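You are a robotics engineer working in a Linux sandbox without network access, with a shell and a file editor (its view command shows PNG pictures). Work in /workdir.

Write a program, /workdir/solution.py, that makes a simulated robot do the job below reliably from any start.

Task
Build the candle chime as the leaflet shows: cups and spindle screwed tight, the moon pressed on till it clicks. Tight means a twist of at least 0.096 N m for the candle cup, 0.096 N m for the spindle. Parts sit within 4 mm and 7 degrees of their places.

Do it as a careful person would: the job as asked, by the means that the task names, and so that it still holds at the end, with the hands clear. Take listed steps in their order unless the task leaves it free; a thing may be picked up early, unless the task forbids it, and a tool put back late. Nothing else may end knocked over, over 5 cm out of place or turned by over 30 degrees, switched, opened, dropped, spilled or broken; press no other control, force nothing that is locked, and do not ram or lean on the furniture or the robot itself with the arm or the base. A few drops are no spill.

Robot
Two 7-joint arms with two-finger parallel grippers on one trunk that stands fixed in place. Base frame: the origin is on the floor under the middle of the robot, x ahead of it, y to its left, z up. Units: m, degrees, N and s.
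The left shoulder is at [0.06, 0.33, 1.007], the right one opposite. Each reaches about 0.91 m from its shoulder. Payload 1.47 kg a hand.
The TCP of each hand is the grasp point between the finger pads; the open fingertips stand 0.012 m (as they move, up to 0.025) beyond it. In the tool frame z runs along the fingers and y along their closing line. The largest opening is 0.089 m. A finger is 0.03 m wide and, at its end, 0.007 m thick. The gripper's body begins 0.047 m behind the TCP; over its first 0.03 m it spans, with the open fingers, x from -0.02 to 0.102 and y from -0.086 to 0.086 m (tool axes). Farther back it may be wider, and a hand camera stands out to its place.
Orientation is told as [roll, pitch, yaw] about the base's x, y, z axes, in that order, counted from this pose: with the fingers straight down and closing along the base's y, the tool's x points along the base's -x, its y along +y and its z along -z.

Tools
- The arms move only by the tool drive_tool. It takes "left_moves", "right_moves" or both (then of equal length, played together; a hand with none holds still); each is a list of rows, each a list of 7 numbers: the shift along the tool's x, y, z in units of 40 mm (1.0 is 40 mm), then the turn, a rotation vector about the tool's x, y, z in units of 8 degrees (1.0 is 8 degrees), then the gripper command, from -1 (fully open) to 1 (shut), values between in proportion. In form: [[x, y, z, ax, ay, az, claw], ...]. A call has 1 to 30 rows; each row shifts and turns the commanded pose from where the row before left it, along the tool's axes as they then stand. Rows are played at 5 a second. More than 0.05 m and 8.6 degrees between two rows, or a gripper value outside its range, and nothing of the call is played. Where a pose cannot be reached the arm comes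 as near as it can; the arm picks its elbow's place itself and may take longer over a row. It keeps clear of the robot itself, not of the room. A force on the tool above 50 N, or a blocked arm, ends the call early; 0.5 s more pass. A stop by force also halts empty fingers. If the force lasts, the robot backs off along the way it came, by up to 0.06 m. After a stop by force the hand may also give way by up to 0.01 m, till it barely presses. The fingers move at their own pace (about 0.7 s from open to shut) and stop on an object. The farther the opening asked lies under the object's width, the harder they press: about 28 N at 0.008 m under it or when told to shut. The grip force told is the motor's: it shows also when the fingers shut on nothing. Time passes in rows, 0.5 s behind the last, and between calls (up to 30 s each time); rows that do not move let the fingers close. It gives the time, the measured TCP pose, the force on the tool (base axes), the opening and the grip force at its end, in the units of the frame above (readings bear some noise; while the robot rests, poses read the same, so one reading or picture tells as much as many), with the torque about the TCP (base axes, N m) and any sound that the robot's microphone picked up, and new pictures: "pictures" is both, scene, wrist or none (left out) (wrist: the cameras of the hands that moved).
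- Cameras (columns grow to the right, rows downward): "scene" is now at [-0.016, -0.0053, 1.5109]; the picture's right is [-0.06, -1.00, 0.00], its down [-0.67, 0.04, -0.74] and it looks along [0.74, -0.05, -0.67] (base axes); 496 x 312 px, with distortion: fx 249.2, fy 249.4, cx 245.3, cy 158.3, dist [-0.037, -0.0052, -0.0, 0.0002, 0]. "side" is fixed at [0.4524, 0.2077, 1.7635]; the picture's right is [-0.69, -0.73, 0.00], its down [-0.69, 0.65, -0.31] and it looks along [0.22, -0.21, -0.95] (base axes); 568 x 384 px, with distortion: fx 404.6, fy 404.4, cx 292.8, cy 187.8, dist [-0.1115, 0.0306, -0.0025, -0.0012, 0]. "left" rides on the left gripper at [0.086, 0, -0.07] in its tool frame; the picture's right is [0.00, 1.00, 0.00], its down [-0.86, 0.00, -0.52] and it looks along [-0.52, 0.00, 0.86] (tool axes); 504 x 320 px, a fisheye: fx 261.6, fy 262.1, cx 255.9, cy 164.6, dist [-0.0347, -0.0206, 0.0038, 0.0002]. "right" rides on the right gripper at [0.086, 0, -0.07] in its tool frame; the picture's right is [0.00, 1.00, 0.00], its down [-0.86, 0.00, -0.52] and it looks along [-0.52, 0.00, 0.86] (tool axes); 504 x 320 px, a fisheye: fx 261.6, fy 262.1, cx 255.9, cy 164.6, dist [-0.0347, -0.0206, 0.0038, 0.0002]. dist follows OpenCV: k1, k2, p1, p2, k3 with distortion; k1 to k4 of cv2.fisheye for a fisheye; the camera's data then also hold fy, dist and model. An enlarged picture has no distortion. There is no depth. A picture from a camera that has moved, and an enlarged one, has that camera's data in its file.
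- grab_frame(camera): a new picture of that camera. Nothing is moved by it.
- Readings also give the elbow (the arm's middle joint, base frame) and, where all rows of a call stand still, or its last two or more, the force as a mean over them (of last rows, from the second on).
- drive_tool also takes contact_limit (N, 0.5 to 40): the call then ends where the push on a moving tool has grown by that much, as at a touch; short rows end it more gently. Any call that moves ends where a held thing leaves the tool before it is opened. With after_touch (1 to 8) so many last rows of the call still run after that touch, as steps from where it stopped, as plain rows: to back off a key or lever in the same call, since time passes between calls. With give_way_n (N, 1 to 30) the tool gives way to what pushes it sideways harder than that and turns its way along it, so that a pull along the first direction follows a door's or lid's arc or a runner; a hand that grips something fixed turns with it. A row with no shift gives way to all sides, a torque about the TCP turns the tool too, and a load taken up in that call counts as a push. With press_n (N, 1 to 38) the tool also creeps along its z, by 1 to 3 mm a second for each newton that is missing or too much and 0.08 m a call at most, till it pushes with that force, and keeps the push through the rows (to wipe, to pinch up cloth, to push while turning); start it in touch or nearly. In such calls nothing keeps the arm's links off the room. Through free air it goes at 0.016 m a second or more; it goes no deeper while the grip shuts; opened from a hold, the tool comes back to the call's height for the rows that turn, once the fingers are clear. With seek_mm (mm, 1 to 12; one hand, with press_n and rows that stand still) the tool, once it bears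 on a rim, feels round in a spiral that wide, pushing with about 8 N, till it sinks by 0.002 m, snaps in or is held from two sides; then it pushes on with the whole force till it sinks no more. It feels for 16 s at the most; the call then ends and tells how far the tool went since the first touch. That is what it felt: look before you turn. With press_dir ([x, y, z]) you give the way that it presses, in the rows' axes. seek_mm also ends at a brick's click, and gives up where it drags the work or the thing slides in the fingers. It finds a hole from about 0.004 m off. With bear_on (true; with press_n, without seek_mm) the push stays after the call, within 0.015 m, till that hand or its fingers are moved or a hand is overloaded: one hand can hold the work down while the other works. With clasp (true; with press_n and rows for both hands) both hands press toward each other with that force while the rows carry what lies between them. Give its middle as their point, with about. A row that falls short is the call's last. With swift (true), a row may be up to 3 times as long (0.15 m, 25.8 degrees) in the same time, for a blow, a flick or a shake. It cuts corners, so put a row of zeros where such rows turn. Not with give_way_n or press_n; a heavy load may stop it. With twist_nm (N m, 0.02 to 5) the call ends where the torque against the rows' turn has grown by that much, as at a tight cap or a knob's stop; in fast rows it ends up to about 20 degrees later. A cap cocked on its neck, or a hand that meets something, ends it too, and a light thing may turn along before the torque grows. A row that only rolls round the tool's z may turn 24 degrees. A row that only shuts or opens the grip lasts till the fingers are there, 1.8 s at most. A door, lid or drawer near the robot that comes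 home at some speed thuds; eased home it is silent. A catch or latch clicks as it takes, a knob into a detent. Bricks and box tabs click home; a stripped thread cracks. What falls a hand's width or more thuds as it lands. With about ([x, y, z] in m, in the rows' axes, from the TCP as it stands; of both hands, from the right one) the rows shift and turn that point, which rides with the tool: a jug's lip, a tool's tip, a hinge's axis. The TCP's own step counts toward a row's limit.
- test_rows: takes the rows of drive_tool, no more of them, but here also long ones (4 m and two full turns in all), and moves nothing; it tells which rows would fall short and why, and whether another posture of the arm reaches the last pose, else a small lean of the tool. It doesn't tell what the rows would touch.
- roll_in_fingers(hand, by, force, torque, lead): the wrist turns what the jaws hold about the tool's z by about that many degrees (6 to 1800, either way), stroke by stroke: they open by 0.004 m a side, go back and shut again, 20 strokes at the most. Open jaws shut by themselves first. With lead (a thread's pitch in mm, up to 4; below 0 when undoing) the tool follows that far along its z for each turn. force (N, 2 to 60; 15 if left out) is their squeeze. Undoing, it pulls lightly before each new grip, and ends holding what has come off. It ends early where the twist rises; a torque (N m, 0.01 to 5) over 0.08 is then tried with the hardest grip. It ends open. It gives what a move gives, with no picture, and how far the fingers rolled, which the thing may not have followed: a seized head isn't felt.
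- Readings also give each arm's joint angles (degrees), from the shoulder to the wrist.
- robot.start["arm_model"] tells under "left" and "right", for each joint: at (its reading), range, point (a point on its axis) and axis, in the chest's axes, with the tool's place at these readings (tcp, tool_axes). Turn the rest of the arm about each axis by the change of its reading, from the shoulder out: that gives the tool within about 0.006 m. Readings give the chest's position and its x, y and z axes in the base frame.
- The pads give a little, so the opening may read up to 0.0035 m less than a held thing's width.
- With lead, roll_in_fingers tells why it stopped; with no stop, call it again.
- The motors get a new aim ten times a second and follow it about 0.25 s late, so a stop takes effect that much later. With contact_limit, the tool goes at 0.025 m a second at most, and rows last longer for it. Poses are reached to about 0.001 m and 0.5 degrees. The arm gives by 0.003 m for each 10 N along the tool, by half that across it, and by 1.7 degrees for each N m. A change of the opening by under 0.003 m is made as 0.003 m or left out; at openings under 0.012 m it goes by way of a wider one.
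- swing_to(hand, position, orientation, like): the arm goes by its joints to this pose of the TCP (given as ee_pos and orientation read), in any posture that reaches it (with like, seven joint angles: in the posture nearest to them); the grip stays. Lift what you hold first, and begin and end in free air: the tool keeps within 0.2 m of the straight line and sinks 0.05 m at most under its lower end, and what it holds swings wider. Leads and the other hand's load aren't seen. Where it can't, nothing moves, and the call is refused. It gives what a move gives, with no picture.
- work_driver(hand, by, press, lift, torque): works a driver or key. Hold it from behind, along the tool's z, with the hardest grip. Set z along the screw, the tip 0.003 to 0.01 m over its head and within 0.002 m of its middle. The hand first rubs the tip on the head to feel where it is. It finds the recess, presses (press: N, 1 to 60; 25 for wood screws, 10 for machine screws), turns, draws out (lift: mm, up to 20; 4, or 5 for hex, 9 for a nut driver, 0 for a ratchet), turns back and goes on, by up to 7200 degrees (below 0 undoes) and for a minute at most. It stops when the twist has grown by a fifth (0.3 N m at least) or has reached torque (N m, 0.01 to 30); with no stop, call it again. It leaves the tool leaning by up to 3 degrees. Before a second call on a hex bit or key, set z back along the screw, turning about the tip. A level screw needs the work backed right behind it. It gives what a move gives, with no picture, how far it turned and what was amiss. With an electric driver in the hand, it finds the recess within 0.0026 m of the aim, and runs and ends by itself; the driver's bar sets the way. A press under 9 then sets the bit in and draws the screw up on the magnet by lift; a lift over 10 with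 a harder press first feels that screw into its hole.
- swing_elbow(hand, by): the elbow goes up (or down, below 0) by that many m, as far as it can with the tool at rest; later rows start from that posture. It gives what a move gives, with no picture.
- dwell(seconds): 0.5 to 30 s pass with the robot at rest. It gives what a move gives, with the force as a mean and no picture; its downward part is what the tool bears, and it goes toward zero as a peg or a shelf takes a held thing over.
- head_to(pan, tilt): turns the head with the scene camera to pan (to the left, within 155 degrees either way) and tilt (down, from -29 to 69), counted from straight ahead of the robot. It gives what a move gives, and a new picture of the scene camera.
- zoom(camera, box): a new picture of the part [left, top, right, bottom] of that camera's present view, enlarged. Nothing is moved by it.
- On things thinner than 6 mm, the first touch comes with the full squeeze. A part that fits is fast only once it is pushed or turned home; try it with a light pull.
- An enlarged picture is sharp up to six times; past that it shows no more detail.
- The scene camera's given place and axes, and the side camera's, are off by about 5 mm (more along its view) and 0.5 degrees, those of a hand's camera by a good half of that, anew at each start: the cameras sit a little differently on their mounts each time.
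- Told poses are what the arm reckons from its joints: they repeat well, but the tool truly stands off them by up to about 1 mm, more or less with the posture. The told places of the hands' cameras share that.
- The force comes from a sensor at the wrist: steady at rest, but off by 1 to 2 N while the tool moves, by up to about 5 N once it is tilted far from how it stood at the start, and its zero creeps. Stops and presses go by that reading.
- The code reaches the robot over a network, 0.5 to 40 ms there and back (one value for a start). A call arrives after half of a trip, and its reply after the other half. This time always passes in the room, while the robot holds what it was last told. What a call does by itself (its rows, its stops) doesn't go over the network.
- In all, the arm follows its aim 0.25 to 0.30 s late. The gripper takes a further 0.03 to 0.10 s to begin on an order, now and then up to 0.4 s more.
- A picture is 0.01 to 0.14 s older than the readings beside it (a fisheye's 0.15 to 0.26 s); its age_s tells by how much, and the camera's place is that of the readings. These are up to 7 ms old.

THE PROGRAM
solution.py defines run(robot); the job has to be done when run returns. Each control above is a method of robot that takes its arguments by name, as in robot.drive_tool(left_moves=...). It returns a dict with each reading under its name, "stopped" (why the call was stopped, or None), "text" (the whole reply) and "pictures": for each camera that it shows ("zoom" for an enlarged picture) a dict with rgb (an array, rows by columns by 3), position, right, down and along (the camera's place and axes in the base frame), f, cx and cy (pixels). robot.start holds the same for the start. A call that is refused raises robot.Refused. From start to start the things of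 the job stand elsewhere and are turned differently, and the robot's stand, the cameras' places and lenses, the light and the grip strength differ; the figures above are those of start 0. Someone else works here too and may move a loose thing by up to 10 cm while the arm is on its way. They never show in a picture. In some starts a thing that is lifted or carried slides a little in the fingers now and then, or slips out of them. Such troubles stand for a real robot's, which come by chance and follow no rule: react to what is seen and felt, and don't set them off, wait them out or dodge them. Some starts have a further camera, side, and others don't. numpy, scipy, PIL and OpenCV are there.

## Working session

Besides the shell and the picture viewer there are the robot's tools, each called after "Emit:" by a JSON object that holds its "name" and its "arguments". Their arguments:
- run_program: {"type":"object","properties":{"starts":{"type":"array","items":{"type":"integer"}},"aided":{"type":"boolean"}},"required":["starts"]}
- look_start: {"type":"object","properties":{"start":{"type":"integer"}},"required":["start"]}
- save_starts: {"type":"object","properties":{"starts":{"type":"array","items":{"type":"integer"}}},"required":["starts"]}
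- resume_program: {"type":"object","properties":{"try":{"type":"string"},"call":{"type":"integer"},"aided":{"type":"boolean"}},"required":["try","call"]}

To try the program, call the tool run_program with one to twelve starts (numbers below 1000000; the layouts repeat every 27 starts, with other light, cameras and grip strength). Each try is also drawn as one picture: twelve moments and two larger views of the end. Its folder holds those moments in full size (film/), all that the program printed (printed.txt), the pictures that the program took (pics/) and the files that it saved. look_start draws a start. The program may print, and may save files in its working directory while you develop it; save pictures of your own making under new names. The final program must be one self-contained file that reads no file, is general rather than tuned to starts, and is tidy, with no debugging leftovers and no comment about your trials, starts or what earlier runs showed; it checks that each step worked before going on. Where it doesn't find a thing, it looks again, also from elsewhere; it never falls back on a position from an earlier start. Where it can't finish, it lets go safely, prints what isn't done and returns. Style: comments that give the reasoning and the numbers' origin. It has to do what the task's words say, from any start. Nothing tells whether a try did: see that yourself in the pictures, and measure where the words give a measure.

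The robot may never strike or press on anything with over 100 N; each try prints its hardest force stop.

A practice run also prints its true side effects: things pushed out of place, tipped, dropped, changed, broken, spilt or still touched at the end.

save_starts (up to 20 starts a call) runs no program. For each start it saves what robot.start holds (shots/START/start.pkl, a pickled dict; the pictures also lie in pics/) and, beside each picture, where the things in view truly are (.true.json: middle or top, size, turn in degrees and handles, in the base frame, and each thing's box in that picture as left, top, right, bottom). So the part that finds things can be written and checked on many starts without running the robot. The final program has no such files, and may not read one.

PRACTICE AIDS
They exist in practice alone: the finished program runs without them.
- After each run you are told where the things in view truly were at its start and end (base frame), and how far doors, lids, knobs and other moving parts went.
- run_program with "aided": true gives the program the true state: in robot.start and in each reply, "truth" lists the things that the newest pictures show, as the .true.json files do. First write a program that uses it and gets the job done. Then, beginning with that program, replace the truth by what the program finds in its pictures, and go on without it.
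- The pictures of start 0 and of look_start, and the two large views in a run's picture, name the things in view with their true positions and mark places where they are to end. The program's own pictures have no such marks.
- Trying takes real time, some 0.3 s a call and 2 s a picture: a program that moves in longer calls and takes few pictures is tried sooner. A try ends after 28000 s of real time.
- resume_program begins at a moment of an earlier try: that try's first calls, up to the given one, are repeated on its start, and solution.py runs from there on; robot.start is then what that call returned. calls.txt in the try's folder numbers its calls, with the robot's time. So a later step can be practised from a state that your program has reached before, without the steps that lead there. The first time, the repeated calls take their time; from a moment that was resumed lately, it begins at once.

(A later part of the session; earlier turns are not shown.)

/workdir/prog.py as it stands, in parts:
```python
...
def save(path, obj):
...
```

Emit:
{"name": "run_program", "arguments": {"starts": [0,1,2,5], "aided": true}}

```text
start 0: the program ran to its end; ended at 958 s after 461 calls; force stops 0; side effects: none; picture: runs/023_start0/film.png
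truly, at the start (base frame, m): chime candle middle [0.587, 0.29, 0.798], turned -90.0 degrees; chime candle middle [0.637, 0.29, 0.798], turned -90.0 degrees; chime candle middle [0.687, 0.29, 0.798], turned -90.0 degrees; chime candle middle [0.737, 0.29, 0.798], turned -90.0 degrees; chime column middle [0.667, 0.22, 0.819], turned -90.0 degrees; bell bar middle [0.837, -0.04, 0.776], turned -90.0 degrees; dome bell middle [0.742, 0.109, 0.757], turned -17.0 degrees; dome bell middle [0.513, -0.139, 0.748], turned 46.0 degrees; star carrier middle [0.782, -0.255, 0.769], turned -90.0 degrees; star striker middle [0.582, -0.375, 0.8], turned -105.0 degrees; star striker middle [0.642, -0.375, 0.8], turned -85.0 degrees; star striker middle [0.702, -0.375, 0.8], turned -65.0 degrees; vane wheel middle [0.792, 0.2, 0.771], turned -90.0 degrees; candle cup middle [0.6, 0.361, 0.755], turned 58.0 degrees; candle cup middle [0.526, 0.143, 0.755], turned -19.0 degrees; candle cup middle [0.748, -0.374, 0.764], turned 23.0 degrees
truly, at the end (base frame, m): chime candle middle [0.587, 0.29, 0.798], turned -90.0 degrees; chime candle middle [0.637, 0.29, 0.798], turned -90.0 degrees; chime candle middle [0.687, 0.29, 0.798], turned -90.0 degrees; chime candle middle [0.737, 0.29, 0.798], turned -90.0 degrees; chime column middle [0.69, -0.04, 0.825], turned 180.0 degrees; bell bar middle [0.687, -0.04, 0.894], turned -90.0 degrees; dome bell middle [0.742, 0.109, 0.757], turned -17.0 degrees; dome bell middle [0.513, -0.139, 0.748], turned 46.0 degrees; star carrier middle [0.704, -0.04, 0.963], turned -90.0 degrees; star striker middle [0.763, -0.041, 0.953], turned -89.0 degrees; star striker middle [0.647, 0.028, 0.948], turned 88.0 degrees; star striker middle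 [0.646, -0.108, 0.948], turned 92.0 degrees; vane wheel middle [0.683, -0.04, 0.981], turned -133.0 degrees; candle cup middle [0.6, 0.361, 0.755], turned 58.0 degrees; candle cup middle [0.526, 0.143, 0.755], turned -19.0 degrees; candle cup middle [0.748, -0.374, 0.764], turned 22.0 degrees
call 58 the right hand finds no free way (None): trying again
call 122 the spindle is not seen in its seat: trying again
call 351 the spindle is no longer where it was seen: trying again
call 393 the moon does not click: trying again
call 410 the moon is no longer where it was seen: trying again
call 427 the moon is no longer where it was seen: trying again
call 444 the moon is no longer where it was seen: trying again
call 461 Traceback (most recent call last):
  File "solution.py", line 2152, in dev_run
    job.persist(getattr(job, steps[0][0]), *steps[0][1:]); steps.pop(0)
    ~~~~~~~~~~~^^^^^^^^^^^^^^^^^^^^^^^^^^^^^^^^^^^^^^^^^^
  File "solution.py", line 2058, in persist
    return step(*arguments)
  File "solution.py", line 2010, in press
    self.measure(seat, [self.picture(arm, seat, 0.04)])
    ~~~~~~~~~~~~^^^^^^^^^^^^^^^^^^^^^^^^^^^^^^^^^^^^^^^
  File "solution.py", line 1654, in measure
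    raise Trouble(f"the {top.kind.name} is no longer where it was seen")
<run_path>.Trouble: the moon is no longer where it was seen

built 9 t 958.2 calls 461 wall 1440

start 1: the program ran to its end; ended at 891 s after 419 calls; force stops 0; side effects: none; picture: runs/023_start1/film.png
truly, at the start (base frame, m): chime candle middle [0.587, 0.29, 0.798], turned -90.0 degrees; chime candle middle [0.637, 0.29, 0.798], turned -90.0 degrees; chime candle middle [0.687, 0.29, 0.798], turned -90.0 degrees; chime candle middle [0.737, 0.29, 0.798], turned -90.0 degrees; chime column middle [0.667, 0.22, 0.819], turned -90.0 degrees; bell bar middle [0.837, -0.04, 0.776], turned -90.0 degrees; dome bell middle [0.576, 0.14, 0.757], turned 57.0 degrees; dome bell middle [0.524, -0.114, 0.754], turned 9.0 degrees; star carrier middle [0.782, -0.255, 0.769], turned -90.0 degrees; star striker middle [0.582, -0.375, 0.8], turned -105.0 degrees; star striker middle [0.642, -0.375, 0.8], turned -85.0 degrees; star striker middle [0.702, -0.375, 0.8], turned -65.0 degrees; vane wheel middle [0.792, 0.2, 0.771], turned -90.0 degrees; candle cup middle [0.823, 0.29, 0.764], turned 131.0 degrees; candle cup middle [0.637, -0.182, 0.764], turned 176.0 degrees; candle cup middle [0.563, -0.165, 0.764], turned -111.0 degrees
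truly, at the end (base frame, m): chime candle middle [0.587, 0.29, 0.798], turned -90.0 degrees; chime candle middle [0.637, 0.29, 0.798], turned -90.0 degrees; chime candle middle [0.687, 0.29, 0.798], turned -90.0 degrees; chime candle middle [0.737, 0.29, 0.798], turned -90.0 degrees; chime column middle [0.692, -0.04, 0.825], turned 0.0 degrees; bell bar middle [0.692, -0.04, 0.894], turned -91.0 degrees; dome bell middle [0.576, 0.14, 0.757], turned 57.0 degrees; dome bell middle [0.523, -0.114, 0.754], turned 9.0 degrees; star carrier middle [0.683, -0.023, 0.962], turned 29.0 degrees; star striker middle [0.771, -0.041, 0.95], turned -92.0 degrees; star striker middle [0.655, 0.029, 0.95], turned 84.0 degrees; star striker middle [0.652, -0.107, 0.95], turned 87.0 degrees; vane wheel middle [0.692, -0.04, 0.981], turned -134.0 degrees; candle cup middle [0.823, 0.29, 0.764], turned 131.0 degrees; candle cup middle [0.637, -0.182, 0.764], turned 175.0 degrees; candle cup middle [0.563, -0.165, 0.764], turned -112.0 degrees
call 318 the moon is not seen in its seat: trying again
call 350 the moon is no longer where it was seen: trying again
call 367 the moon is no longer where it was seen: trying again
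call 385 the moon is no longer where it was seen: trying again
call 402 the moon is no longer where it was seen: trying again
call 419 Traceback (most recent call last):
  File "solution.py", line 2152, in dev_run
    job.persist(getattr(job, steps[0][0]), *steps[0][1:]); steps.pop(0)
    ~~~~~~~~~~~^^^^^^^^^^^^^^^^^^^^^^^^^^^^^^^^^^^^^^^^^^
  File "solution.py", line 2058, in persist
    return step(*arguments)
  File "solution.py", line 2010, in press
    self.measure(seat, [self.picture(arm, seat, 0.04)])
    ~~~~~~~~~~~~^^^^^^^^^^^^^^^^^^^^^^^^^^^^^^^^^^^^^^^
  File "solution.py", line 1654, in measure
    raise Trouble(f"the {top.kind.name} is no longer where it was seen")
<run_path>.Trouble: the moon is no longer where it was seen

built 9 t 890.8 calls 419 wall 1374

start 2: the program ran to its end; ended at 1349 s after 643 calls; force stops 0; side effects: none; picture: runs/023_start2/film.png
truly, at the start (base frame, m): chime candle middle [0.587, 0.34, 0.798], turned -90.0 degrees; chime candle middle [0.637, 0.34, 0.798], turned -90.0 degrees; chime candle middle [0.687, 0.34, 0.798], turned -90.0 degrees; chime candle middle [0.737, 0.34, 0.798], turned -90.0 degrees; chime column middle [0.667, 0.27, 0.819], turned -90.0 degrees; bell bar middle [0.837, 0.01, 0.776], turned -90.0 degrees; dome bell middle [0.509, 0.262, 0.748], turned -47.0 degrees; dome bell middle [0.527, -0.104, 0.754], turned 29.0 degrees; star carrier middle [0.782, -0.205, 0.769], turned -90.0 degrees; star striker middle [0.582, -0.325, 0.8], turned -105.0 degrees; star striker middle [0.642, -0.325, 0.8], turned -85.0 degrees; star striker middle [0.702, -0.325, 0.8], turned -65.0 degrees; vane wheel middle [0.792, 0.25, 0.771], turned -90.0 degrees; candle cup middle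 [0.536, 0.399, 0.755], turned -144.0 degrees; candle cup middle [0.695, 0.149, 0.764], turned 13.0 degrees; candle cup middle [0.577, -0.213, 0.764], turned 77.0 degrees
truly, at the end (base frame, m): chime candle middle [0.587, 0.34, 0.798], turned -90.0 degrees; chime candle middle [0.637, 0.34, 0.798], turned -90.0 degrees; chime candle middle [0.687, 0.34, 0.798], turned -90.0 degrees; chime candle middle [0.737, 0.34, 0.798], turned -90.0 degrees; chime column middle [0.69, 0.01, 0.825], turned 90.0 degrees; bell bar middle [0.687, 0.01, 0.894], turned -93.0 degrees; dome bell middle [0.509, 0.262, 0.748], turned -47.0 degrees; dome bell middle [0.526, -0.104, 0.754], turned 28.0 degrees; star carrier middle [0.674, 0.027, 0.962], turned 30.0 degrees; star striker middle [0.762, 0.01, 0.953], turned 92.0 degrees; star striker middle [0.646, 0.077, 0.948], turned 88.0 degrees; star striker middle [0.646, -0.057, 0.948], turned 91.0 degrees; vane wheel middle [0.683, 0.01, 0.981], turned -134.0 degrees; candle cup middle [0.536, 0.399, 0.755], turned -144.0 degrees; candle cup middle [0.695, 0.149, 0.764], turned 13.0 degrees; candle cup middle [0.577, -0.213, 0.764], turned 77.0 degrees
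call 97 the column does not go into its seat: trying again
call 123 the column is no longer where it was seen: trying again
call 173 the bell bar has left the fingers: trying again
call 444 the moon has left the fingers: trying again
call 483 the spindle is no longer where it was seen: trying again
call 533 the moon does not click: trying again
call 570 the moon does not click: trying again
call 588 the moon is no longer where it was seen: trying again
call 606 the moon is no longer where it was seen: trying again
call 643 Traceback (most recent call last):
  File "solution.py", line 2152, in dev_run
    job.persist(getattr(job, steps[0][0]), *steps[0][1:]); steps.pop(0)
    ~~~~~~~~~~~^^^^^^^^^^^^^^^^^^^^^^^^^^^^^^^^^^^^^^^^^^
  File "solution.py", line 2058, in persist
    return step(*arguments)
  File "solution.py", line 2025, in press
    raise Trouble(f"the {seat.kind.name} does not click")
<run_path>.Trouble: the moon does not click

built 9 t 1349.4 calls 643 wall 1994

start 5: the program ran to its end; ended at 239 s after 111 calls; force stops 0; side effects: none; picture: runs/023_start5/film.png
truly, at the start (base frame, m): chime candle middle [0.587, 0.29, 0.798], turned -90.0 degrees; chime candle middle [0.637, 0.29, 0.798], turned -90.0 degrees; chime candle middle [0.687, 0.29, 0.798], turned -90.0 degrees; chime candle middle [0.737, 0.29, 0.798], turned -90.0 degrees; chime column middle [0.667, 0.22, 0.819], turned -90.0 degrees; bell bar middle [0.837, -0.04, 0.776], turned -90.0 degrees; dome bell middle [0.593, 0.091, 0.757], turned -132.0 degrees; dome bell middle [0.528, 0.104, 0.755], turned -102.0 degrees; star carrier middle [0.782, -0.255, 0.769], turned -90.0 degrees; star striker middle [0.582, -0.375, 0.8], turned -105.0 degrees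; star striker middle [0.642, -0.375, 0.8], turned -85.0 degrees; star striker middle [0.702, -0.375, 0.8], turned -65.0 degrees; vane wheel middle [0.792, 0.2, 0.771], turned -90.0 degrees; candle cup middle [0.648, 0.337, 0.764], turned -98.0 degrees; candle cup middle [0.673, 0.165, 0.764], turned -165.0 degrees; candle cup middle [0.671, -0.199, 0.764], turned 45.0 degrees
truly, at the end (base frame, m): chime candle middle [0.587, 0.29, 0.798], turned -90.0 degrees; chime candle middle [0.637, 0.29, 0.798], turned -90.0 degrees; chime candle middle [0.687, 0.29, 0.798], turned -90.0 degrees; chime candle middle [0.737, 0.29, 0.798], turned -90.0 degrees; chime column middle [0.692, -0.04, 0.825], turned 0.0 degrees; bell bar middle [0.692, -0.04, 0.894], turned -89.0 degrees; dome bell middle [0.593, 0.091, 0.757], turned -132.0 degrees; dome bell middle [0.528, 0.104, 0.755], turned -102.0 degrees; star carrier middle [0.782, -0.255, 0.769], turned -90.0 degrees; star striker middle [0.582, -0.375, 0.8], turned -105.0 degrees; star striker middle [0.642, -0.375, 0.8], turned -85.0 degrees; star striker middle [0.702, -0.375, 0.8], turned -65.0 degrees; vane wheel middle [0.792, 0.2, 0.771], turned -90.0 degrees; candle cup middle [0.648, 0.337, 0.764], turned -98.0 degrees; candle cup middle [0.673, 0.165, 0.764], turned -165.0 degrees; candle cup middle [0.671, -0.199, 0.764], turned 45.0 degrees
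call 111 the left hand finds no free way (None): trying again
call 111 the left hand finds no free way (None): trying again
call 111 the left hand finds no free way (None): trying again
call 111 the left hand finds no free way (None): trying again
call 111 ^^^^^^^^^^
  File "solution.py", line 1944, in strokes
    arm, sweep = self.grasp(seat, -1000, grips)
                 ~~~~~~~~~~^^^^^^^^^^^^^^^^^^^^
  File "solution.py", line 1917, in grasp
    self.survey()
    ~~~~~~~~~~~^^
  File "solution.py", line 1335, in survey
    views = self.overview()
  File "solution.py", line 1235, in overview
    self.go_home(arm)
    ~~~~~~~~~~~~^^^^^
  File "solution.py", line 1171, in go_home
    self.travel(arm, arm.home, rest=0)
    ~~~~~~~~~~~^^^^^^^^^^^^^^^^^^^^^^^
  File "solution.py", line 1144, in travel
    raise Trouble(f"the {arm.name} hand finds no free way ({arm.reading['stopped']})")
<run_path>.Trouble: the left hand finds no free way (None)

built 3 t 239.4 calls 111 wall 420
```

```bash
cd /workdir/runs/023_start0; grep -n '^##' log.txt | cut -c1-260 | grep -v 'twist\|stroke' | head -120
```

```text
38:## ======== fit column t 57.0 wall 146
39:## plan column left w 15 cost 0.1 lean 22 head [68.  2.] centre [ 0.   0.  73.6] op 29
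43:## refind column 0.61 [666.54 219.41 817.87] tilt 0.6
52:## measure {'base': (0.74, 719), 'column': (0.75, 513)} base [691.83 -40.56 748.65] 0.3 ('held', array([-1.1, -0.4,  0.4, -0. ,  0.1, -1.2]), np.float64(17.8)) obs [array([-0.2,  0.4,  0.3])]
56:## measure {'base': (0.78, 652), 'column': (0.75, 558)} base [691.68 -40.46 748.91] -0.2 ('held', array([-1.1, -0.4,  0.4,  0. ,  0.1, -1.2]), np.float64(17.9)) obs [array([0.1, 0.3, 0.2])]
61:## seated -0.1 0.0
65:## measure {'base': (0.7, 866)} base [692.1  -40.57 749.04] 0.4 obs [array([ 0.1,  0.6, -0.1])]
66:## check column 0.69 [-0.86 -0.38  0.09] [0.03 0.22 1.63]
67:## ======== fit bell bar t 120.1 wall 199
68:## TROUBLE the right hand finds no free way (None)
87:## recognise bell bar 0.3 [-0.02 -0.01  1.  ] 0.3 [-0.01 -0.02  1.  ]
88:## refind bell bar 0.86 [837.31 -39.93 774.63] tilt 2.0
89:## plan bell bar right w 10 cost 2.8 lean 31 head [-1. -0.] centre [-52.    0.   16.6] op 23
93:## refind bell bar 0.86 [837.17 -39.87 775.2 ] tilt 0.4
103:## measure {'base': (0.82, 295), 'column': (0.74, 189), 'bell b': (0.73, 728)} base [692.25 -39.92 749.64] 0.4 ('held', array([ 0.7,  0. , -1.2, -0.8,  0.2, -0.5]), np.float64(0.3)) obs [array([0.7, 0.1, 0. ])]
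107:## measure {'base': (0.85, 300), 'column': (0.79, 223), 'bell b': (0.74, 750)} base [692.26 -40.34 749.73] 0.6 ('held', array([ 0.6, -0. , -1.1, -0.7,  0.2, -0.4]), np.float64(0.3)) obs [array([ 0.6, -0. ,  0.2])]
112:## seated 0.1 0.0
116:## measure {'base': (0.6, 521), 'column': (0.42, 529)} base [692.53 -40.24 749.91] 0.3 obs [array([ 0.9, -0.1,  0. ])]
117:## check bell bar 0.72 [ 0.33  0.36 -0.58] [-0.02  0.3   0.37]
118:## ======== fit spindle t 215.1 wall 349
122:## recognise spindle 0.31 [-0.01  0.    1.  ] 0.3 [-0.01  0.    1.  ]
123:## refind spindle 0.78 [ 652.64 -299.62  807.25] tilt 0.4
124:## plan spindle right w 9.7 cost 0.0 lean 15 head [-55.   7.] centre [ 0.   0.  61.7] op 25
129:## refind spindle 0.76 [ 651.7  -299.79  807.8 ] tilt 0.4
138:## measure {'base': (0.83, 314), 'column': (0.79, 252), 'spindl': (0.83, 478)} base [692.23 -40.   749.83] 0.2 ('held', array([ 0.8,  0. , -0.7, -0.1, -0.7,  0.1]), np.float64(0.0)) obs [array([ 1.1, -0.3, -0.5])]
142:## measure {'base': (0.81, 298), 'column': (0.77, 217), 'spindl': (0.8, 481)} base [692.13 -40.31 749.49] 0.2 ('held', array([ 0.9,  0. , -0.8, -0.1, -0.6,  0. ]), np.float64(0.0)) obs [array([ 1.4,  0.2, -0.3])]
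146:## seated 6.7 6.5
150:## measure {'base': (0.82, 561), 'column': (0.55, 261)} base [692.33 -40.37 749.73] 0.3 obs [array([0.8, 0.2, 0.1])]
151:## check spindle 0.71 [-4.04 -0.9   5.37] [ 0.42 -2.22  0.  ]
152:## TROUBLE the spindle is not seen in its seat
157:## measure {'base': (0.83, 194), 'column': (0.67, 206)} base [691.66 -40.63 749.57] -0.1 obs [array([-0.3, -0.2, -0.2])]
158:## check spindle 0.85 [-0.29  0.48  6.1 ] [ 0.28 -0.2   0.  ]
159:## ======== screw spindle t 263.7 wall 408
175:## plan spindle right w 9.7 cost 1.5 lean 26 head [ 82. -32.] centre [ 0.   0.  59.9] op 24
179:## measure {'base': (0.89, 251), 'column': (0.0, 0), 'spindl': (0.73, 236)} base [691.94 -40.15 749.85] 0.8 obs []
265:## plan spindle right w 24 cost 5.4 lean -33 head [ -90. -120.] centre [ 0.   0.  11.8] op 40
269:## measure {'base': (0.86, 69), 'column': (0.83, 14), 'spindl': (0.79, 331)} base [692.18 -40.61 749.68] 0.8 obs []
283:## measure {'base': (0.76, 569), 'column': (0.75, 174)} base [691.93 -40.87 750.12] 0.5 obs [array([-0.6, -0.2,  0.6])]
284:## check spindle 0.78 [-0.32  2.95 -1.32] [0.22 0.02 0.  ]
285:## ======== fit star carrier t 505.7 wall 757
286:## plan star carrier right w 16 cost 0.7 lean 19 head [63.  4.] centre [ 0.   0.  10.9] op 31
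290:## refind star carrier 0.91 [ 752.07 -238.24  768.22] tilt 0.2
299:## measure {'base': (0.76, 226), 'column': (0.53, 26), 'spindl': (0.76, 225), 'star c': (0.8, 720)} base [692.92 -39.76 749.82] 0.6 ('held', array([ 0.5, -0. , -0.2, -0.3,  0.1, -0.1]), np.float64(0.2)) obs [array([-0.1,  1.2,  0.3])]
303:## measure {'base': (0.73, 256), 'column': (0.54, 47), 'spindl': (0.78, 335), 'star c': (0.79, 725)} base [692.75 -40.07 749.78] 1.4 ('held', array([ 0.4,  0. , -0.1, -0.2,  0.2, -0.1]), np.float64(0.2)) obs [array([-0. ,  1.1,  0.4])]
308:## seated -0.4 0.0
312:## measure {'base': (0.71, 408), 'column': (0.54, 57), 'spindl': (0.58, 351)} base [692.72 -40.08 749.85] 1.6 obs [array([-0.1,  0.4,  0.5])]
313:## check star carrier 0.77 [ 0.29  0.32 -0.6 ] [-0.26  0.16 -0.59]
314:## ======== fit striker t 542.3 wall 802
315:## plan striker right w 2 cost 0.2 lean 27 head [78. 32.] centre [-1.3  0.  83.6] op 16
319:## refind striker 0.72 [ 582.08 -374.52  799.65] tilt 0.3
328:## measure {'base': (0.79, 204), 'column': (0.0, 0), 'spindl': (0.83, 97), 'star c': (0.79, 551), 'strike': (0.67, 238)} base [691.95 -39.96 749.13] 0.1 ('held', array([ 2.2, -0. , -1. , -0.2,  0.6,  0. ]), np.float64(-1.8)) obs [array([ 0.5,  0.2, -1.3])]
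332:## measure {'base': (0.79, 192), 'column': (0.0, 0), 'spindl': (0.82, 39), 'star c': (0.78, 532), 'strike': (0.73, 308)} base [692.06 -39.86 748.75] -0.1 ('held', array([ 0.2,  0.3,  1.3, -0. ,  1. ,  0.1]), np.float64(-0.4)) obs [array([ 0.5,  0.1, -1.1])
337:## seated -1.8 0.0
341:## measure {'base': (0.82, 325), 'column': (0.68, 60), 'spindl': (0.81, 150), 'star c': (0.71, 614)} base [692.76 -39.99 749.09] -0.0 obs [array([ 0.3,  0.2, -0.6])]
342:## check striker 0.71 [-1.15 -0.22  0.2 ] [-0.1   0.78  0.21]
343:## ======== fit striker t 582.3 wall 878
344:## plan striker right w 2 cost 0.5 lean 33 head [-84.  31.] centre [-2.1  0.  83.8] op 15
349:## refind striker 0.7 [ 641.79 -375.52  799.46] tilt 0.3
358:## measure {'base': (0.83, 309), 'column': (0.63, 127), 'spindl': (0.79, 280), 'star c': (0.79, 388), 'strike': (0.7, 142)} base [692.11 -39.7  749.  ] 0.1 ('held', array([-0.2,  0.1, -0.3, -1.1,  0.3, -0.7]), np.float64(-0.3)) obs [array([-0.2,  0.4, -1.5
362:## measure {'base': (0.8, 269), 'column': (0.62, 130), 'spindl': (0.8, 270), 'star c': (0.77, 389), 'strike': (0.69, 149)} base [692.23 -40.46 749.11] 0.2 ('held', array([-0.2,  0. , -0.3, -0.5,  0.1, -0.3]), np.float64(0.0)) obs [array([-0.2,  0.7, -0.8])
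367:## seated -1.7 0.0
371:## measure {'base': (0.85, 199), 'column': (0.63, 38), 'spindl': (0.77, 186), 'star c': (0.66, 563)} base [692.35 -39.77 749.41] 0.2 obs [array([-0.1,  0.4, -1.5])]
372:## check striker 0.72 [ 1.07  0.05 -0.05] [-0.48 -0.58 -0.53]
373:## ======== fit striker t 627.2 wall 947
374:## plan striker right w 2 cost 0.1 lean 13 head [-65.  31.] centre [-0.8  0.  83.6] op 18
378:## refind striker 0.71 [ 702.09 -374.88  799.55] tilt 0.4
387:## measure {'base': (0.82, 342), 'column': (0.77, 190), 'spindl': (0.87, 232), 'star c': (0.81, 524), 'strike': (0.73, 231)} base [691.98 -40.02 749.35] -0.4 ('held', array([-0.1, -0. ,  0.4, -0.2,  0.2, -0. ]), np.float64(-0.8)) obs [array([ 0.9, -0.8,  0
391:## measure {'base': (0.83, 309), 'column': (0.8, 217), 'spindl': (0.88, 241), 'star c': (0.81, 503), 'strike': (0.72, 251)} base [692.09 -40.72 749.3 ] -0.4 ('held', array([-0.4, -0.1,  0.6, -0.2,  0.4,  0. ]), np.float64(-0.9)) obs [array([ 1. , -0.5, -0.
396:## seated -1.8 0.0
400:## measure {'base': (0.82, 634), 'column': (0.74, 231), 'spindl': (0.82, 253), 'star c': (0.69, 675)} base [692.05 -40.53 749.23] -0.5 obs [array([ 1.1, -0.5, -0.1])]
401:## check striker 0.67 [ 0.62  0.13 -0.17] [ 0.41 -0.71  1.64]
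402:## ======== align star carrier t 669.5 wall 1010
403:## plan star carrier right w 16 cost 0.4 lean 17 head [-6. 53.] centre [ 0.   0.  10.7] op 32
407:## measure {'base': (0.79, 272), 'column': (0.29, 19), 'spindl': (0.71, 86), 'star c': (0.77, 352)} base [692.3  -39.92 749.47] -1.1 obs []
413:## measure {'base': (0.85, 303), 'column': (0.0, 0), 'spindl': (0.65, 116), 'star c': (0.75, 363)} base [692.17 -40.02 749.67] -1.5 obs []
414:## ======== fit vane wheel t 685.6 wall 1039
415:## plan vane wheel left w 16 cost 0.7 lean 33 head [ 35. -12.] centre [ 0.   0.  15.3] op 26
420:## refind vane wheel 0.89 [792.07 199.33 769.88] tilt 0.5
429:## measure {'base': (0.74, 90), 'column': (0.0, 0), 'spindl': (0.74, 161), 'vane w': (0.78, 566)} base [692.34 -41.82 749.51] -1.1 ('held', array([ 0.3, -0.3,  0.6,  0. , -0.2,  0. ]), np.float64(0.1)) obs [array([ 0.4, -0. , -0.4])]
433:## measure {'base': (0.8, 94), 'column': (0.78, 1), 'spindl': (0.78, 131), 'vane w': (0.76, 577)} base [692.23 -41.77 749.66] 0.1 ('held', array([ 0.3, -0.3,  0.6,  0. , -0.3,  0. ]), np.float64(0.2)) obs [array([ 0.2, -0.1, -0.1])]
438:## seated 1.4 1.4
442:## measure {'base': (0.48, 210), 'column': (0.66, 12), 'spindl': (0.65, 378)} base [692.82 -42.02 749.72] 0.4 obs [array([ 0.3, -0. , -0.6])]
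443:## check vane wheel 0.75 [ 0.29  0.31 -0.2 ] [0.   0.06 0.68]
444:## ======== fit moon t 721.6 wall 1093
447:## recognise moon 0.27 [-0.93 -0.36 -0.11] 0.27 [-0.93 -0.36 -0.1 ]
448:## refind moon 0.79 [ 642.19 -247.66  754.19] tilt 96.0
449:## plan moon right w 14 cost 5.8 lean -41 head [ 22. 163.] centre [0.  0.  5.9] op 23
454:## refind moon 0.79 [ 642.4  -247.95  754.64] tilt 96.1
463:## measure {'base': (0.0, 0), 'column': (0.0, 0), 'spindl': (0.56, 108), 'moon': (0.72, 242)} base [693.09 -41.41 749.66] 0.3 ('held', array([-0.5, -0.4,  0.8,  0.8, -0.4, -0.3]), np.float64(-5.4)) obs [array([1. , 0.1, 0.8])]
467:## measure {'base': (0.0, 0), 'column': (0.0, 0), 'spindl': (0.66, 101), 'moon': (0.72, 337)} base [692.91 -40.59 749.66] 0.3 ('held', array([-0.7, -0.3,  1. ,  0.5, -0.7, -0.5]), np.float64(1.4)) obs [array([ 0.7, -1. ,  0.4])]
471:## seated 2.7 4.0
475:## measure {'base': (0.0, 0), 'column': (0.0, 0), 'spindl': (0.2, 112)} base [693.05 -40.46 750.18] 0.3 obs [array([ 0.4, -0.1,  0.3])]
476:## TROUBLE the spindle is no longer where it was seen
481:## measure {'base': (0.97, 29), 'column': (0.63, 8), 'spindl': (0.43, 190)} base [691.69 -40.37 750.32] 0.3 obs [array([0.7, 0. , 0.2])]
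482:## check moon 0.56 [-0.28 -0.53  0.23] [-0.04 -0.43  0.55]
483:## ======== align moon t 793.7 wall 1205
484:## ======== press moon t 793.7 wall 1205
503:## measure {'base': (0.0, 0), 'column': (0.69, 32), 'spindl': (0.0, 0), 'moon': (0.0, 0)} base [692.68 -39.88 750.31] 0.3 obs []
508:## press [ 685.1  -39.6 1051.9] [-0.04 -0.03  2.26] 0
510:## press [ 685.2  -39.6 1051.8] [-0.05  0.02  3.42] 0
512:## press [ 684.8  -39.4 1051.8] [ 0.   -0.03  4.22] 0
514:## press [ 685.2  -39.3 1051.7] [-0.03 -0.03  5.15] 0
516:## press [ 685.2  -39.1 1051.7] [ 0.2  -0.05  6.1 ] 0
518:## press [ 684.8  -39.  1051.8] [ 0.28 -0.07  7.16] 0
520:## press [ 685.7  -39.3 1051.8] [ 0.23 -0.14  7.91] 0
522:## press [ 685.4  -39.9 1051.7] [ 0.18 -0.02  8.89] 0
524:## press [ 685.9  -39.7 1051.5] [ 0.03 -0.08 10.08] 0
526:## press [ 685.9  -39.6 1051.5] [ 0.04 -0.08 10.98] 0
528:## press [ 685.9  -39.6 1051.4] [ 0.05 -0.09 11.91] 0
530:## press [ 686.1  -39.5 1051.4] [ 0.   -0.09 12.8 ] 0
532:## press [ 686.3  -39.6 1051.3] [-0.02 -0.1  13.6 ] 0
534:## press [ 685.7  -39.6 1051.3] [ 0.05 -0.02 14.65] 0
536:## press [ 686.1  -39.7 1051.3] [-0.02  0.   14.65] 0
539:## TROUBLE the moon does not click
557:## measure {'base': (0.0, 0), 'column': (0.02, 16), 'spindl': (0.0, 0), 'moon': (0.0, 0)} base [692.43 -42.09 750.31] 0.0 obs []
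558:## TROUBLE the moon is no longer where it was seen
576:## measure {'base': (0.0, 0), 'column': (0.01, 22), 'spindl': (0.51, 22), 'moon': (0.0, 0)} base [692.12 -39.18 750.28] 0.7 obs []
577:## TROUBLE the moon is no longer where it was seen
595:## measure {'base': (0.0, 0), 'column': (0.01, 12), 'spindl': (0.0, 0), 'moon': (0.0, 0)} base [692.71 -41.46 750.28] -0.7 obs []
596:## TROUBLE the moon is no longer where it was seen
```

View /workdir/runs/023_start0/film.png

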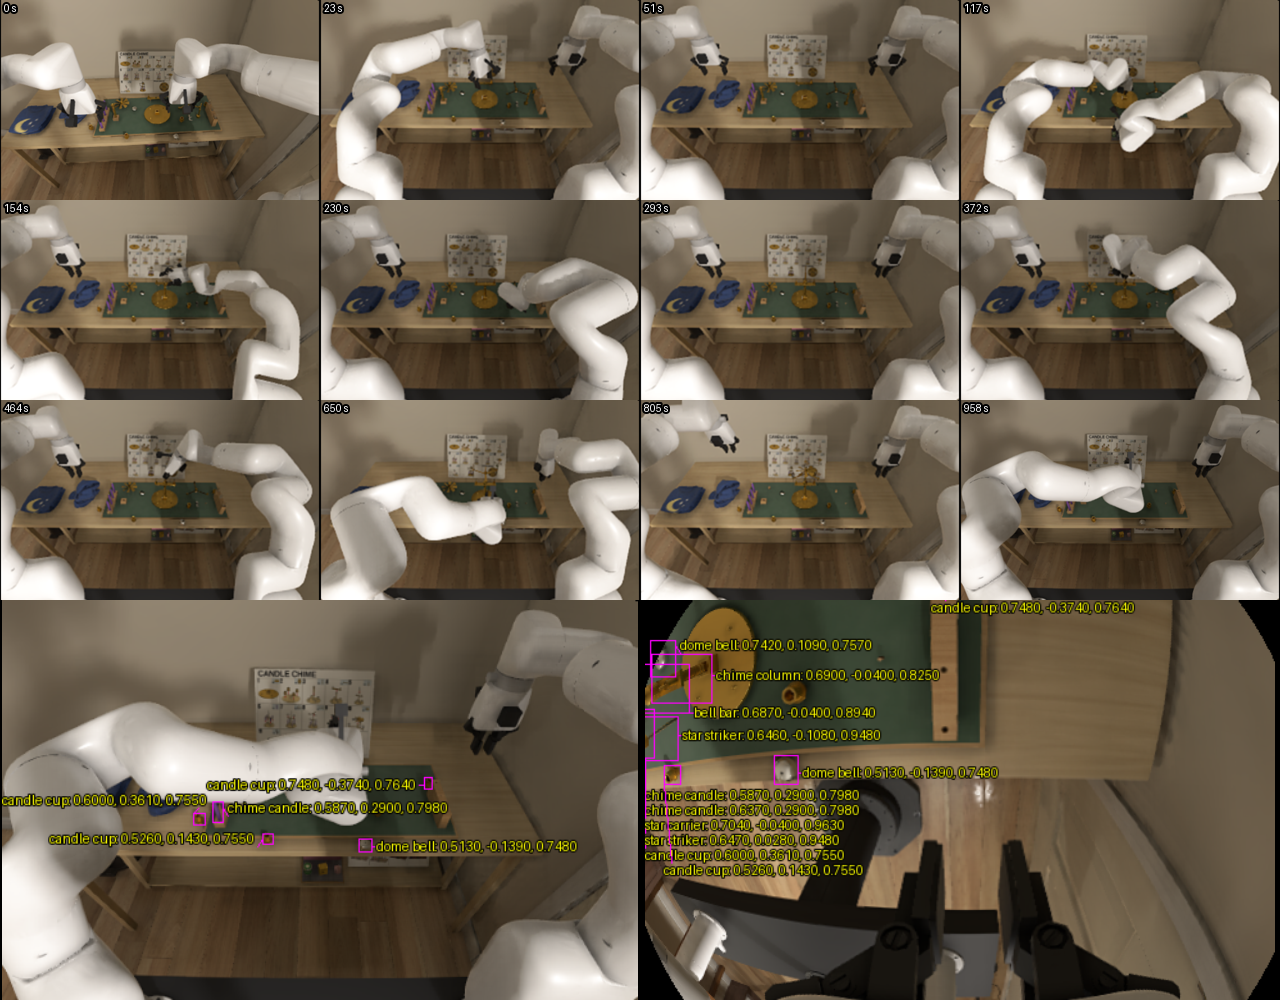

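```bash
cd /workdir/runs/023_start0; sed -n '499,540p' log.txt | cut -c1-250; sed -n 58,69p log.txt | cut -c1-250; ls v0*.jpg | tr '\n' ' '; cat ../../mont.py
```

```text
370 t 816.0 r 7  p [0.5908, -0.3954, 1.0466] F [-0.7, 0.0, 0.5] T [0.0, -0.09, 0.0] w 0.0229 j [-3, 11, -5, 91, 1, 78, -8]  
371 t 819.4 l 1  p [0.5899, 0.3962, 1.0486] F [-0.34, -0.28, -0.04] T [0.03, -0.05, -0.01] w 0.0 j [13, 12, -23, 90, 4, 79, -10]  
372 t 823.4 l 17  p [0.6291, -0.043, 1.071] F [-0.75, -0.13, -0.64] T [-0.01, -0.09, 0.02] w 0.0 j [34, 19, 13, 109, -120, 62, 134]  
373 zoom {'camera': 'left', 'box': [170, 148, 351, 316]}
## measure {'base': (0.0, 0), 'column': (0.69, 32), 'spindl': (0.0, 0), 'moon': (0.0, 0)} base [692.68 -39.88 750.31] 0.3 obs []
374 t 825.2 l 6  p [0.6856, -0.039, 1.0704] F [-0.6, -0.1, -0.1] T [-0.02, -0.04, 0.01] w 0.0 j [31, 25, 12, 99, -122, 56, 132]  
375 t 826.4 l 3  p [0.6852, -0.0391, 1.0703] F [-0.58, -0.18, -0.37] T [-0.02, -0.05, 0.01] w 0.0 j [31, 25, 12, 100, -123, 56, 132]  
376 t 829.4 l 11 {'contact_limit': 3} p [0.6851, -0.0396, 1.052] F [-0.5, -0.2, 0.4] T [-0.02, -0.1, 0.01] w 0.0 j [32, 27, 12, 100, -124, 58, 134] stopped in row 11 (left hand): the force on the tool changed by as much as was asked; the commanded po
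377 t 830.9 l 5  p [0.6851, -0.0396, 1.0519] F [-0.62, -0.21, 1.89] T [-0.02, -0.09, 0.03] w 0.0 j [32, 27, 12, 100, -124, 58, 134]  
## press [ 685.1  -39.6 1051.9] [-0.04 -0.03  2.26] 0
378 t 832.5 l 5  p [0.6852, -0.0396, 1.0518] F [-0.63, -0.16, 3.05] T [-0.01, -0.1, 0.02] w 0.0 j [32, 27, 12, 100, -124, 58, 134]  
## press [ 685.2  -39.6 1051.8] [-0.05  0.02  3.42] 0
379 t 834.0 l 5  p [0.6848, -0.0394, 1.0518] F [-0.58, -0.21, 3.85] T [-0.02, -0.16, 0.01] w 0.0 j [32, 27, 12, 100, -124, 58, 135]  
## press [ 684.8  -39.4 1051.8] [ 0.   -0.03  4.22] 0
380 t 835.5 l 5  p [0.6852, -0.0393, 1.0517] F [-0.61, -0.21, 4.78] T [-0.01, -0.11, 0.03] w 0.0 j [32, 27, 12, 100, -124, 58, 135]  
## press [ 685.2  -39.3 1051.7] [-0.03 -0.03  5.15] 0
381 t 837.0 l 5  p [0.6852, -0.0391, 1.0517] F [-0.38, -0.23, 5.73] T [-0.01, -0.13, 0.02] w 0.0 j [32, 27, 12, 100, -124, 58, 135]  
## press [ 685.2  -39.1 1051.7] [ 0.2  -0.05  6.1 ] 0
382 t 838.5 l 5  p [0.6848, -0.039, 1.0518] F [-0.3, -0.25, 6.79] T [-0.01, -0.1, 0.01] w 0.0 j [32, 27, 12, 100, -124, 58, 135]  
## press [ 684.8  -39.  1051.8] [ 0.28 -0.07  7.16] 0
383 t 840.0 l 5  p [0.6857, -0.0393, 1.0518] F [-0.35, -0.32, 7.54] T [-0.01, -0.17, 0.04] w 0.0 j [32, 27, 12, 100, -124, 58, 135]  
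## press [ 685.7  -39.3 1051.8] [ 0.23 -0.14  7.91] 0
384 t 841.6 l 5  p [0.6854, -0.0399, 1.0517] F [-0.4, -0.2, 8.52] T [-0.01, -0.16, 0.02] w 0.0 j [32, 27, 12, 100, -124, 59, 135]  
## press [ 685.4  -39.9 1051.7] [ 0.18 -0.02  8.89] 0
385 t 843.1 l 5  p [0.6859, -0.0397, 1.0515] F [-0.55, -0.26, 9.71] T [-0.01, -0.13, -0.02] w 0.0 j [32, 27, 12, 100, -124, 59, 135]  
## press [ 685.9  -39.7 1051.5] [ 0.03 -0.08 10.08] 0
386 t 844.6 l 5  p [0.6859, -0.0396, 1.0515] F [-0.54, -0.26, 10.61] T [-0.01, -0.17, 0.02] w 0.0 j [32, 27, 12, 100, -125, 59, 135]  
## press [ 685.9  -39.6 1051.5] [ 0.04 -0.08 10.98] 0
387 t 846.1 l 5  p [0.6859, -0.0396, 1.0514] F [-0.53, -0.27, 11.54] T [-0.01, -0.16, 0.04] w 0.0 j [32, 27, 12, 100, -125, 59, 135]  
## press [ 685.9  -39.6 1051.4] [ 0.05 -0.09 11.91] 0
388 t 847.6 l 5  p [0.6861, -0.0395, 1.0514] F [-0.58, -0.27, 12.43] T [-0.02, -0.2, 0.04] w 0.0 j [32, 27, 12, 100, -125, 59, 135]  
## press [ 686.1  -39.5 1051.4] [ 0.   -0.09 12.8 ] 0
389 t 849.2 l 5  p [0.6863, -0.0396, 1.0513] F [-0.6, -0.28, 13.23] T [-0.01, -0.14, 0.0] w 0.0 j [32, 27, 12, 100, -125, 59, 136]  
## press [ 686.3  -39.6 1051.3] [-0.02 -0.1  13.6 ] 0
390 t 850.7 l 5  p [0.6857, -0.0396, 1.0513] F [-0.53, -0.2, 14.28] T [-0.01, -0.23, 0.03] w 0.0 j [32, 27, 12, 100, -125, 59, 136]  
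## press [ 685.7  -39.6 1051.3] [ 0.05 -0.02 14.65] 0
391 t 852.2 l 5  p [0.6861, -0.0397, 1.0513] F [-0.6, -0.18, 14.28] T [-0.01, -0.21, 0.03] w 0.0 j [32, 27, 12, 100, -125, 59, 136]  
## press [ 686.1  -39.7 1051.3] [-0.02  0.   14.65] 0
392 t 853.7 l 5  p [0.6854, -0.0397, 1.0521] F [-0.4, -0.5, 1.2] T [-0.02, -0.12, 0.05] w 0.0 j [32, 27, 12, 100, -124, 58, 134]  
393 t 856.0 l 9  p [0.6308, -0.0424, 1.052] F [-0.71, -0.11, -0.5] T [-0.01, -0.08, 0.01] w 0.0 j [34, 20, 14, 110, -121, 62, 136]  
## TROUBLE the moon does not click
394 t 860.4 l 15  p [0.5895, 0.3953, 1.048] F [-0.1, -0.3, -0.1] T [0.06, 0.0, -0.01] w 0.0 j [3, 11, -11, 90, 2, 79, -9]  
53 t 114.1 l 8 {'contact_limit': 3} p [0.6797, -0.0362, 0.8567] F [0.4, -0.3, -1.9] T [0.06, 0.0, 0.02] w 0.0148 j [16, 44, 21, 82, -31, 37, 32]  
54 t 115.7 l 5 {'contact_limit': 3} p [0.6801, -0.0361, 0.8442] F [-0.3, -0.2, -1.8] T [0.04, 0.01, 0.01] w 0.0148 j [16, 45, 21, 82, -31, 36, 33]  
55 t 117.4 l 6 {'contact_limit': 3} p [0.68, -0.0362, 0.8394] F [0.6, -0.4, -0.6] T [0.06, 0.03, 0.01] w 0.0148 j [16, 45, 20, 83, -32, 35, 33]  
## seated -0.1 0.0
56 t 120.1 l 10  p [0.661, -0.03, 0.89] F [-0.22, -0.42, 0.12] T [0.06, -0.02, 0.03] w 0.0281 j [14, 37, 22, 87, -29, 38, 32]  
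57 zoom {'camera': 'left', 'box': [135, 23, 387, 274]}
58 zoom {'camera': 'right', 'box': [270, 0, 428, 137]}
## measure {'base': (0.7, 866)} base [692.1  -40.57 749.04] 0.4 obs [array([ 0.1,  0.6, -0.1])]
## check column 0.69 [-0.86 -0.38  0.09] [0.03 0.22 1.63]
## ======== fit bell bar t 120.1 wall 199
## TROUBLE the right hand finds no free way (None)
59 t 127.4 l 14  p [0.5931, 0.398, 1.0472] F [0.1, -0.9, 0.5] T [0.11, 0.02, -0.01] w 0.0281 j [-19, 12, 13, 89, -2, 79, -6]  
v0040_refind.jpg v0048_measure.jpg v0051_measure.jpg v0058_check.jpg v0058_measure.jpg v0076_refind.jpg v0079_refind.jpg v0088_measure.jpg v0091_measure.jpg v0098_check.jpg v0098_measure.jpg v0101_refind.jpg v0105_refind.jpg v0113_measure.jpg v0116_measure.jpg v0122_check.jpg v0122_measure.jpg v0126_check.jpg v0126_measure.jpg v0144_measure.jpg v0202_measure.jpg v0213_check.jpg v0213_measure.jpg v0216_refind.jpg v0224_measure.jpg v0227_measure.jpg v0234_check.jpg v0234_measure.jpg v0237_refind.jpg v0245_measure.jpg v0248_measure.jpg v0255_check.jpg v0255_measure.jpg v0259_refind.jpg v0267_measure.jpg v0270_measure.jpg v0277_check.jpg v0277_measure.jpg v0280_refind.jpg v0288_measure.jpg v0291_measure.jpg v0298_check.jpg v0298_measure.jpg v0301_measure.jpg v0306_measure.jpg v0310_refind.jpg v0318_measure.jpg v0321_measure.jpg v0328_check.jpg v0328_measure.jpg v0330_refind.jpg v0334_refind.jpg v0342_measure.jpg v0345_measure.jpg v0351_measure.jpg v0355_check.jpg v0355_measure.jpg v0373_measure.jpg v0410_measure.jpg v0427_measure.jpg v0444_measure.jpg v0461_measure.jpg import sys
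from PIL import Image
# usage: mont.py out cols scale files...
out,cols,sc=sys.argv[1],int(sys.argv[2]),float(sys.argv[3])
ims=[Image.open(f).convert('RGB') for f in sys.argv[4:]]
ims=[i.resize((int(i.width*sc),int(i.height*sc)),Image.LANCZOS) for i in ims]
W=max(i.width for i in ims);H=max(i.height for i in ims)
o=Image.new('RGB',(W*cols,H*((len(ims)+cols-1)//cols)))
for k,i in enumerate(ims): o.paste(i,(k%cols*W,k//cols*H))
o.save(out)
```

```bash
cd /workdir/runs/023_start0; python - <<'E'
from PIL import Image
fs=['v0122_check.jpg','v0345_measure.jpg','v0351_measure.jpg','v0355_check.jpg','v0373_measure.jpg','v0410_measure.jpg']
ims=[Image.open(f) for f in fs]; print([i.size for i in ims])
o=Image.new('RGB',(2000,1500))
pos=[(0,0),(1000,0),(0,500),(1000,500),(0,1000),(1000,1000)]
for i,p in zip(ims,pos):
    s=min(1000/i.width,500/i.height); o.paste(i.resize((int(i.width*s),int(i.height*s))),p)
o.save('/workdir/o.png')
E
grep -n "stopped in row" log.txt | head -2 | cut -c1-100; grep -h "" calls.txt | sed -n 376,378p | cut -c1-300
```

```text
[(1008, 504), (1008, 504), (1008, 504), (1008, 504), (504, 504), (504, 504)]
111:95 t 212.3 r 6 {'contact_limit': 3} p [0.688, -0.0915, 0.911] F [0.1, 0.9, -0.1] T [-0.19, 0.02,
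241:187 t 457.6 r 16 {'twist_nm': 0.09} p [0.6914, -0.0482, 0.9515] F [-0.3, -0.5, 0.8] T [-0.26, -0
376 829.4 s drive_tool
377 830.9 s drive_tool
378 832.5 s drive_tool
```

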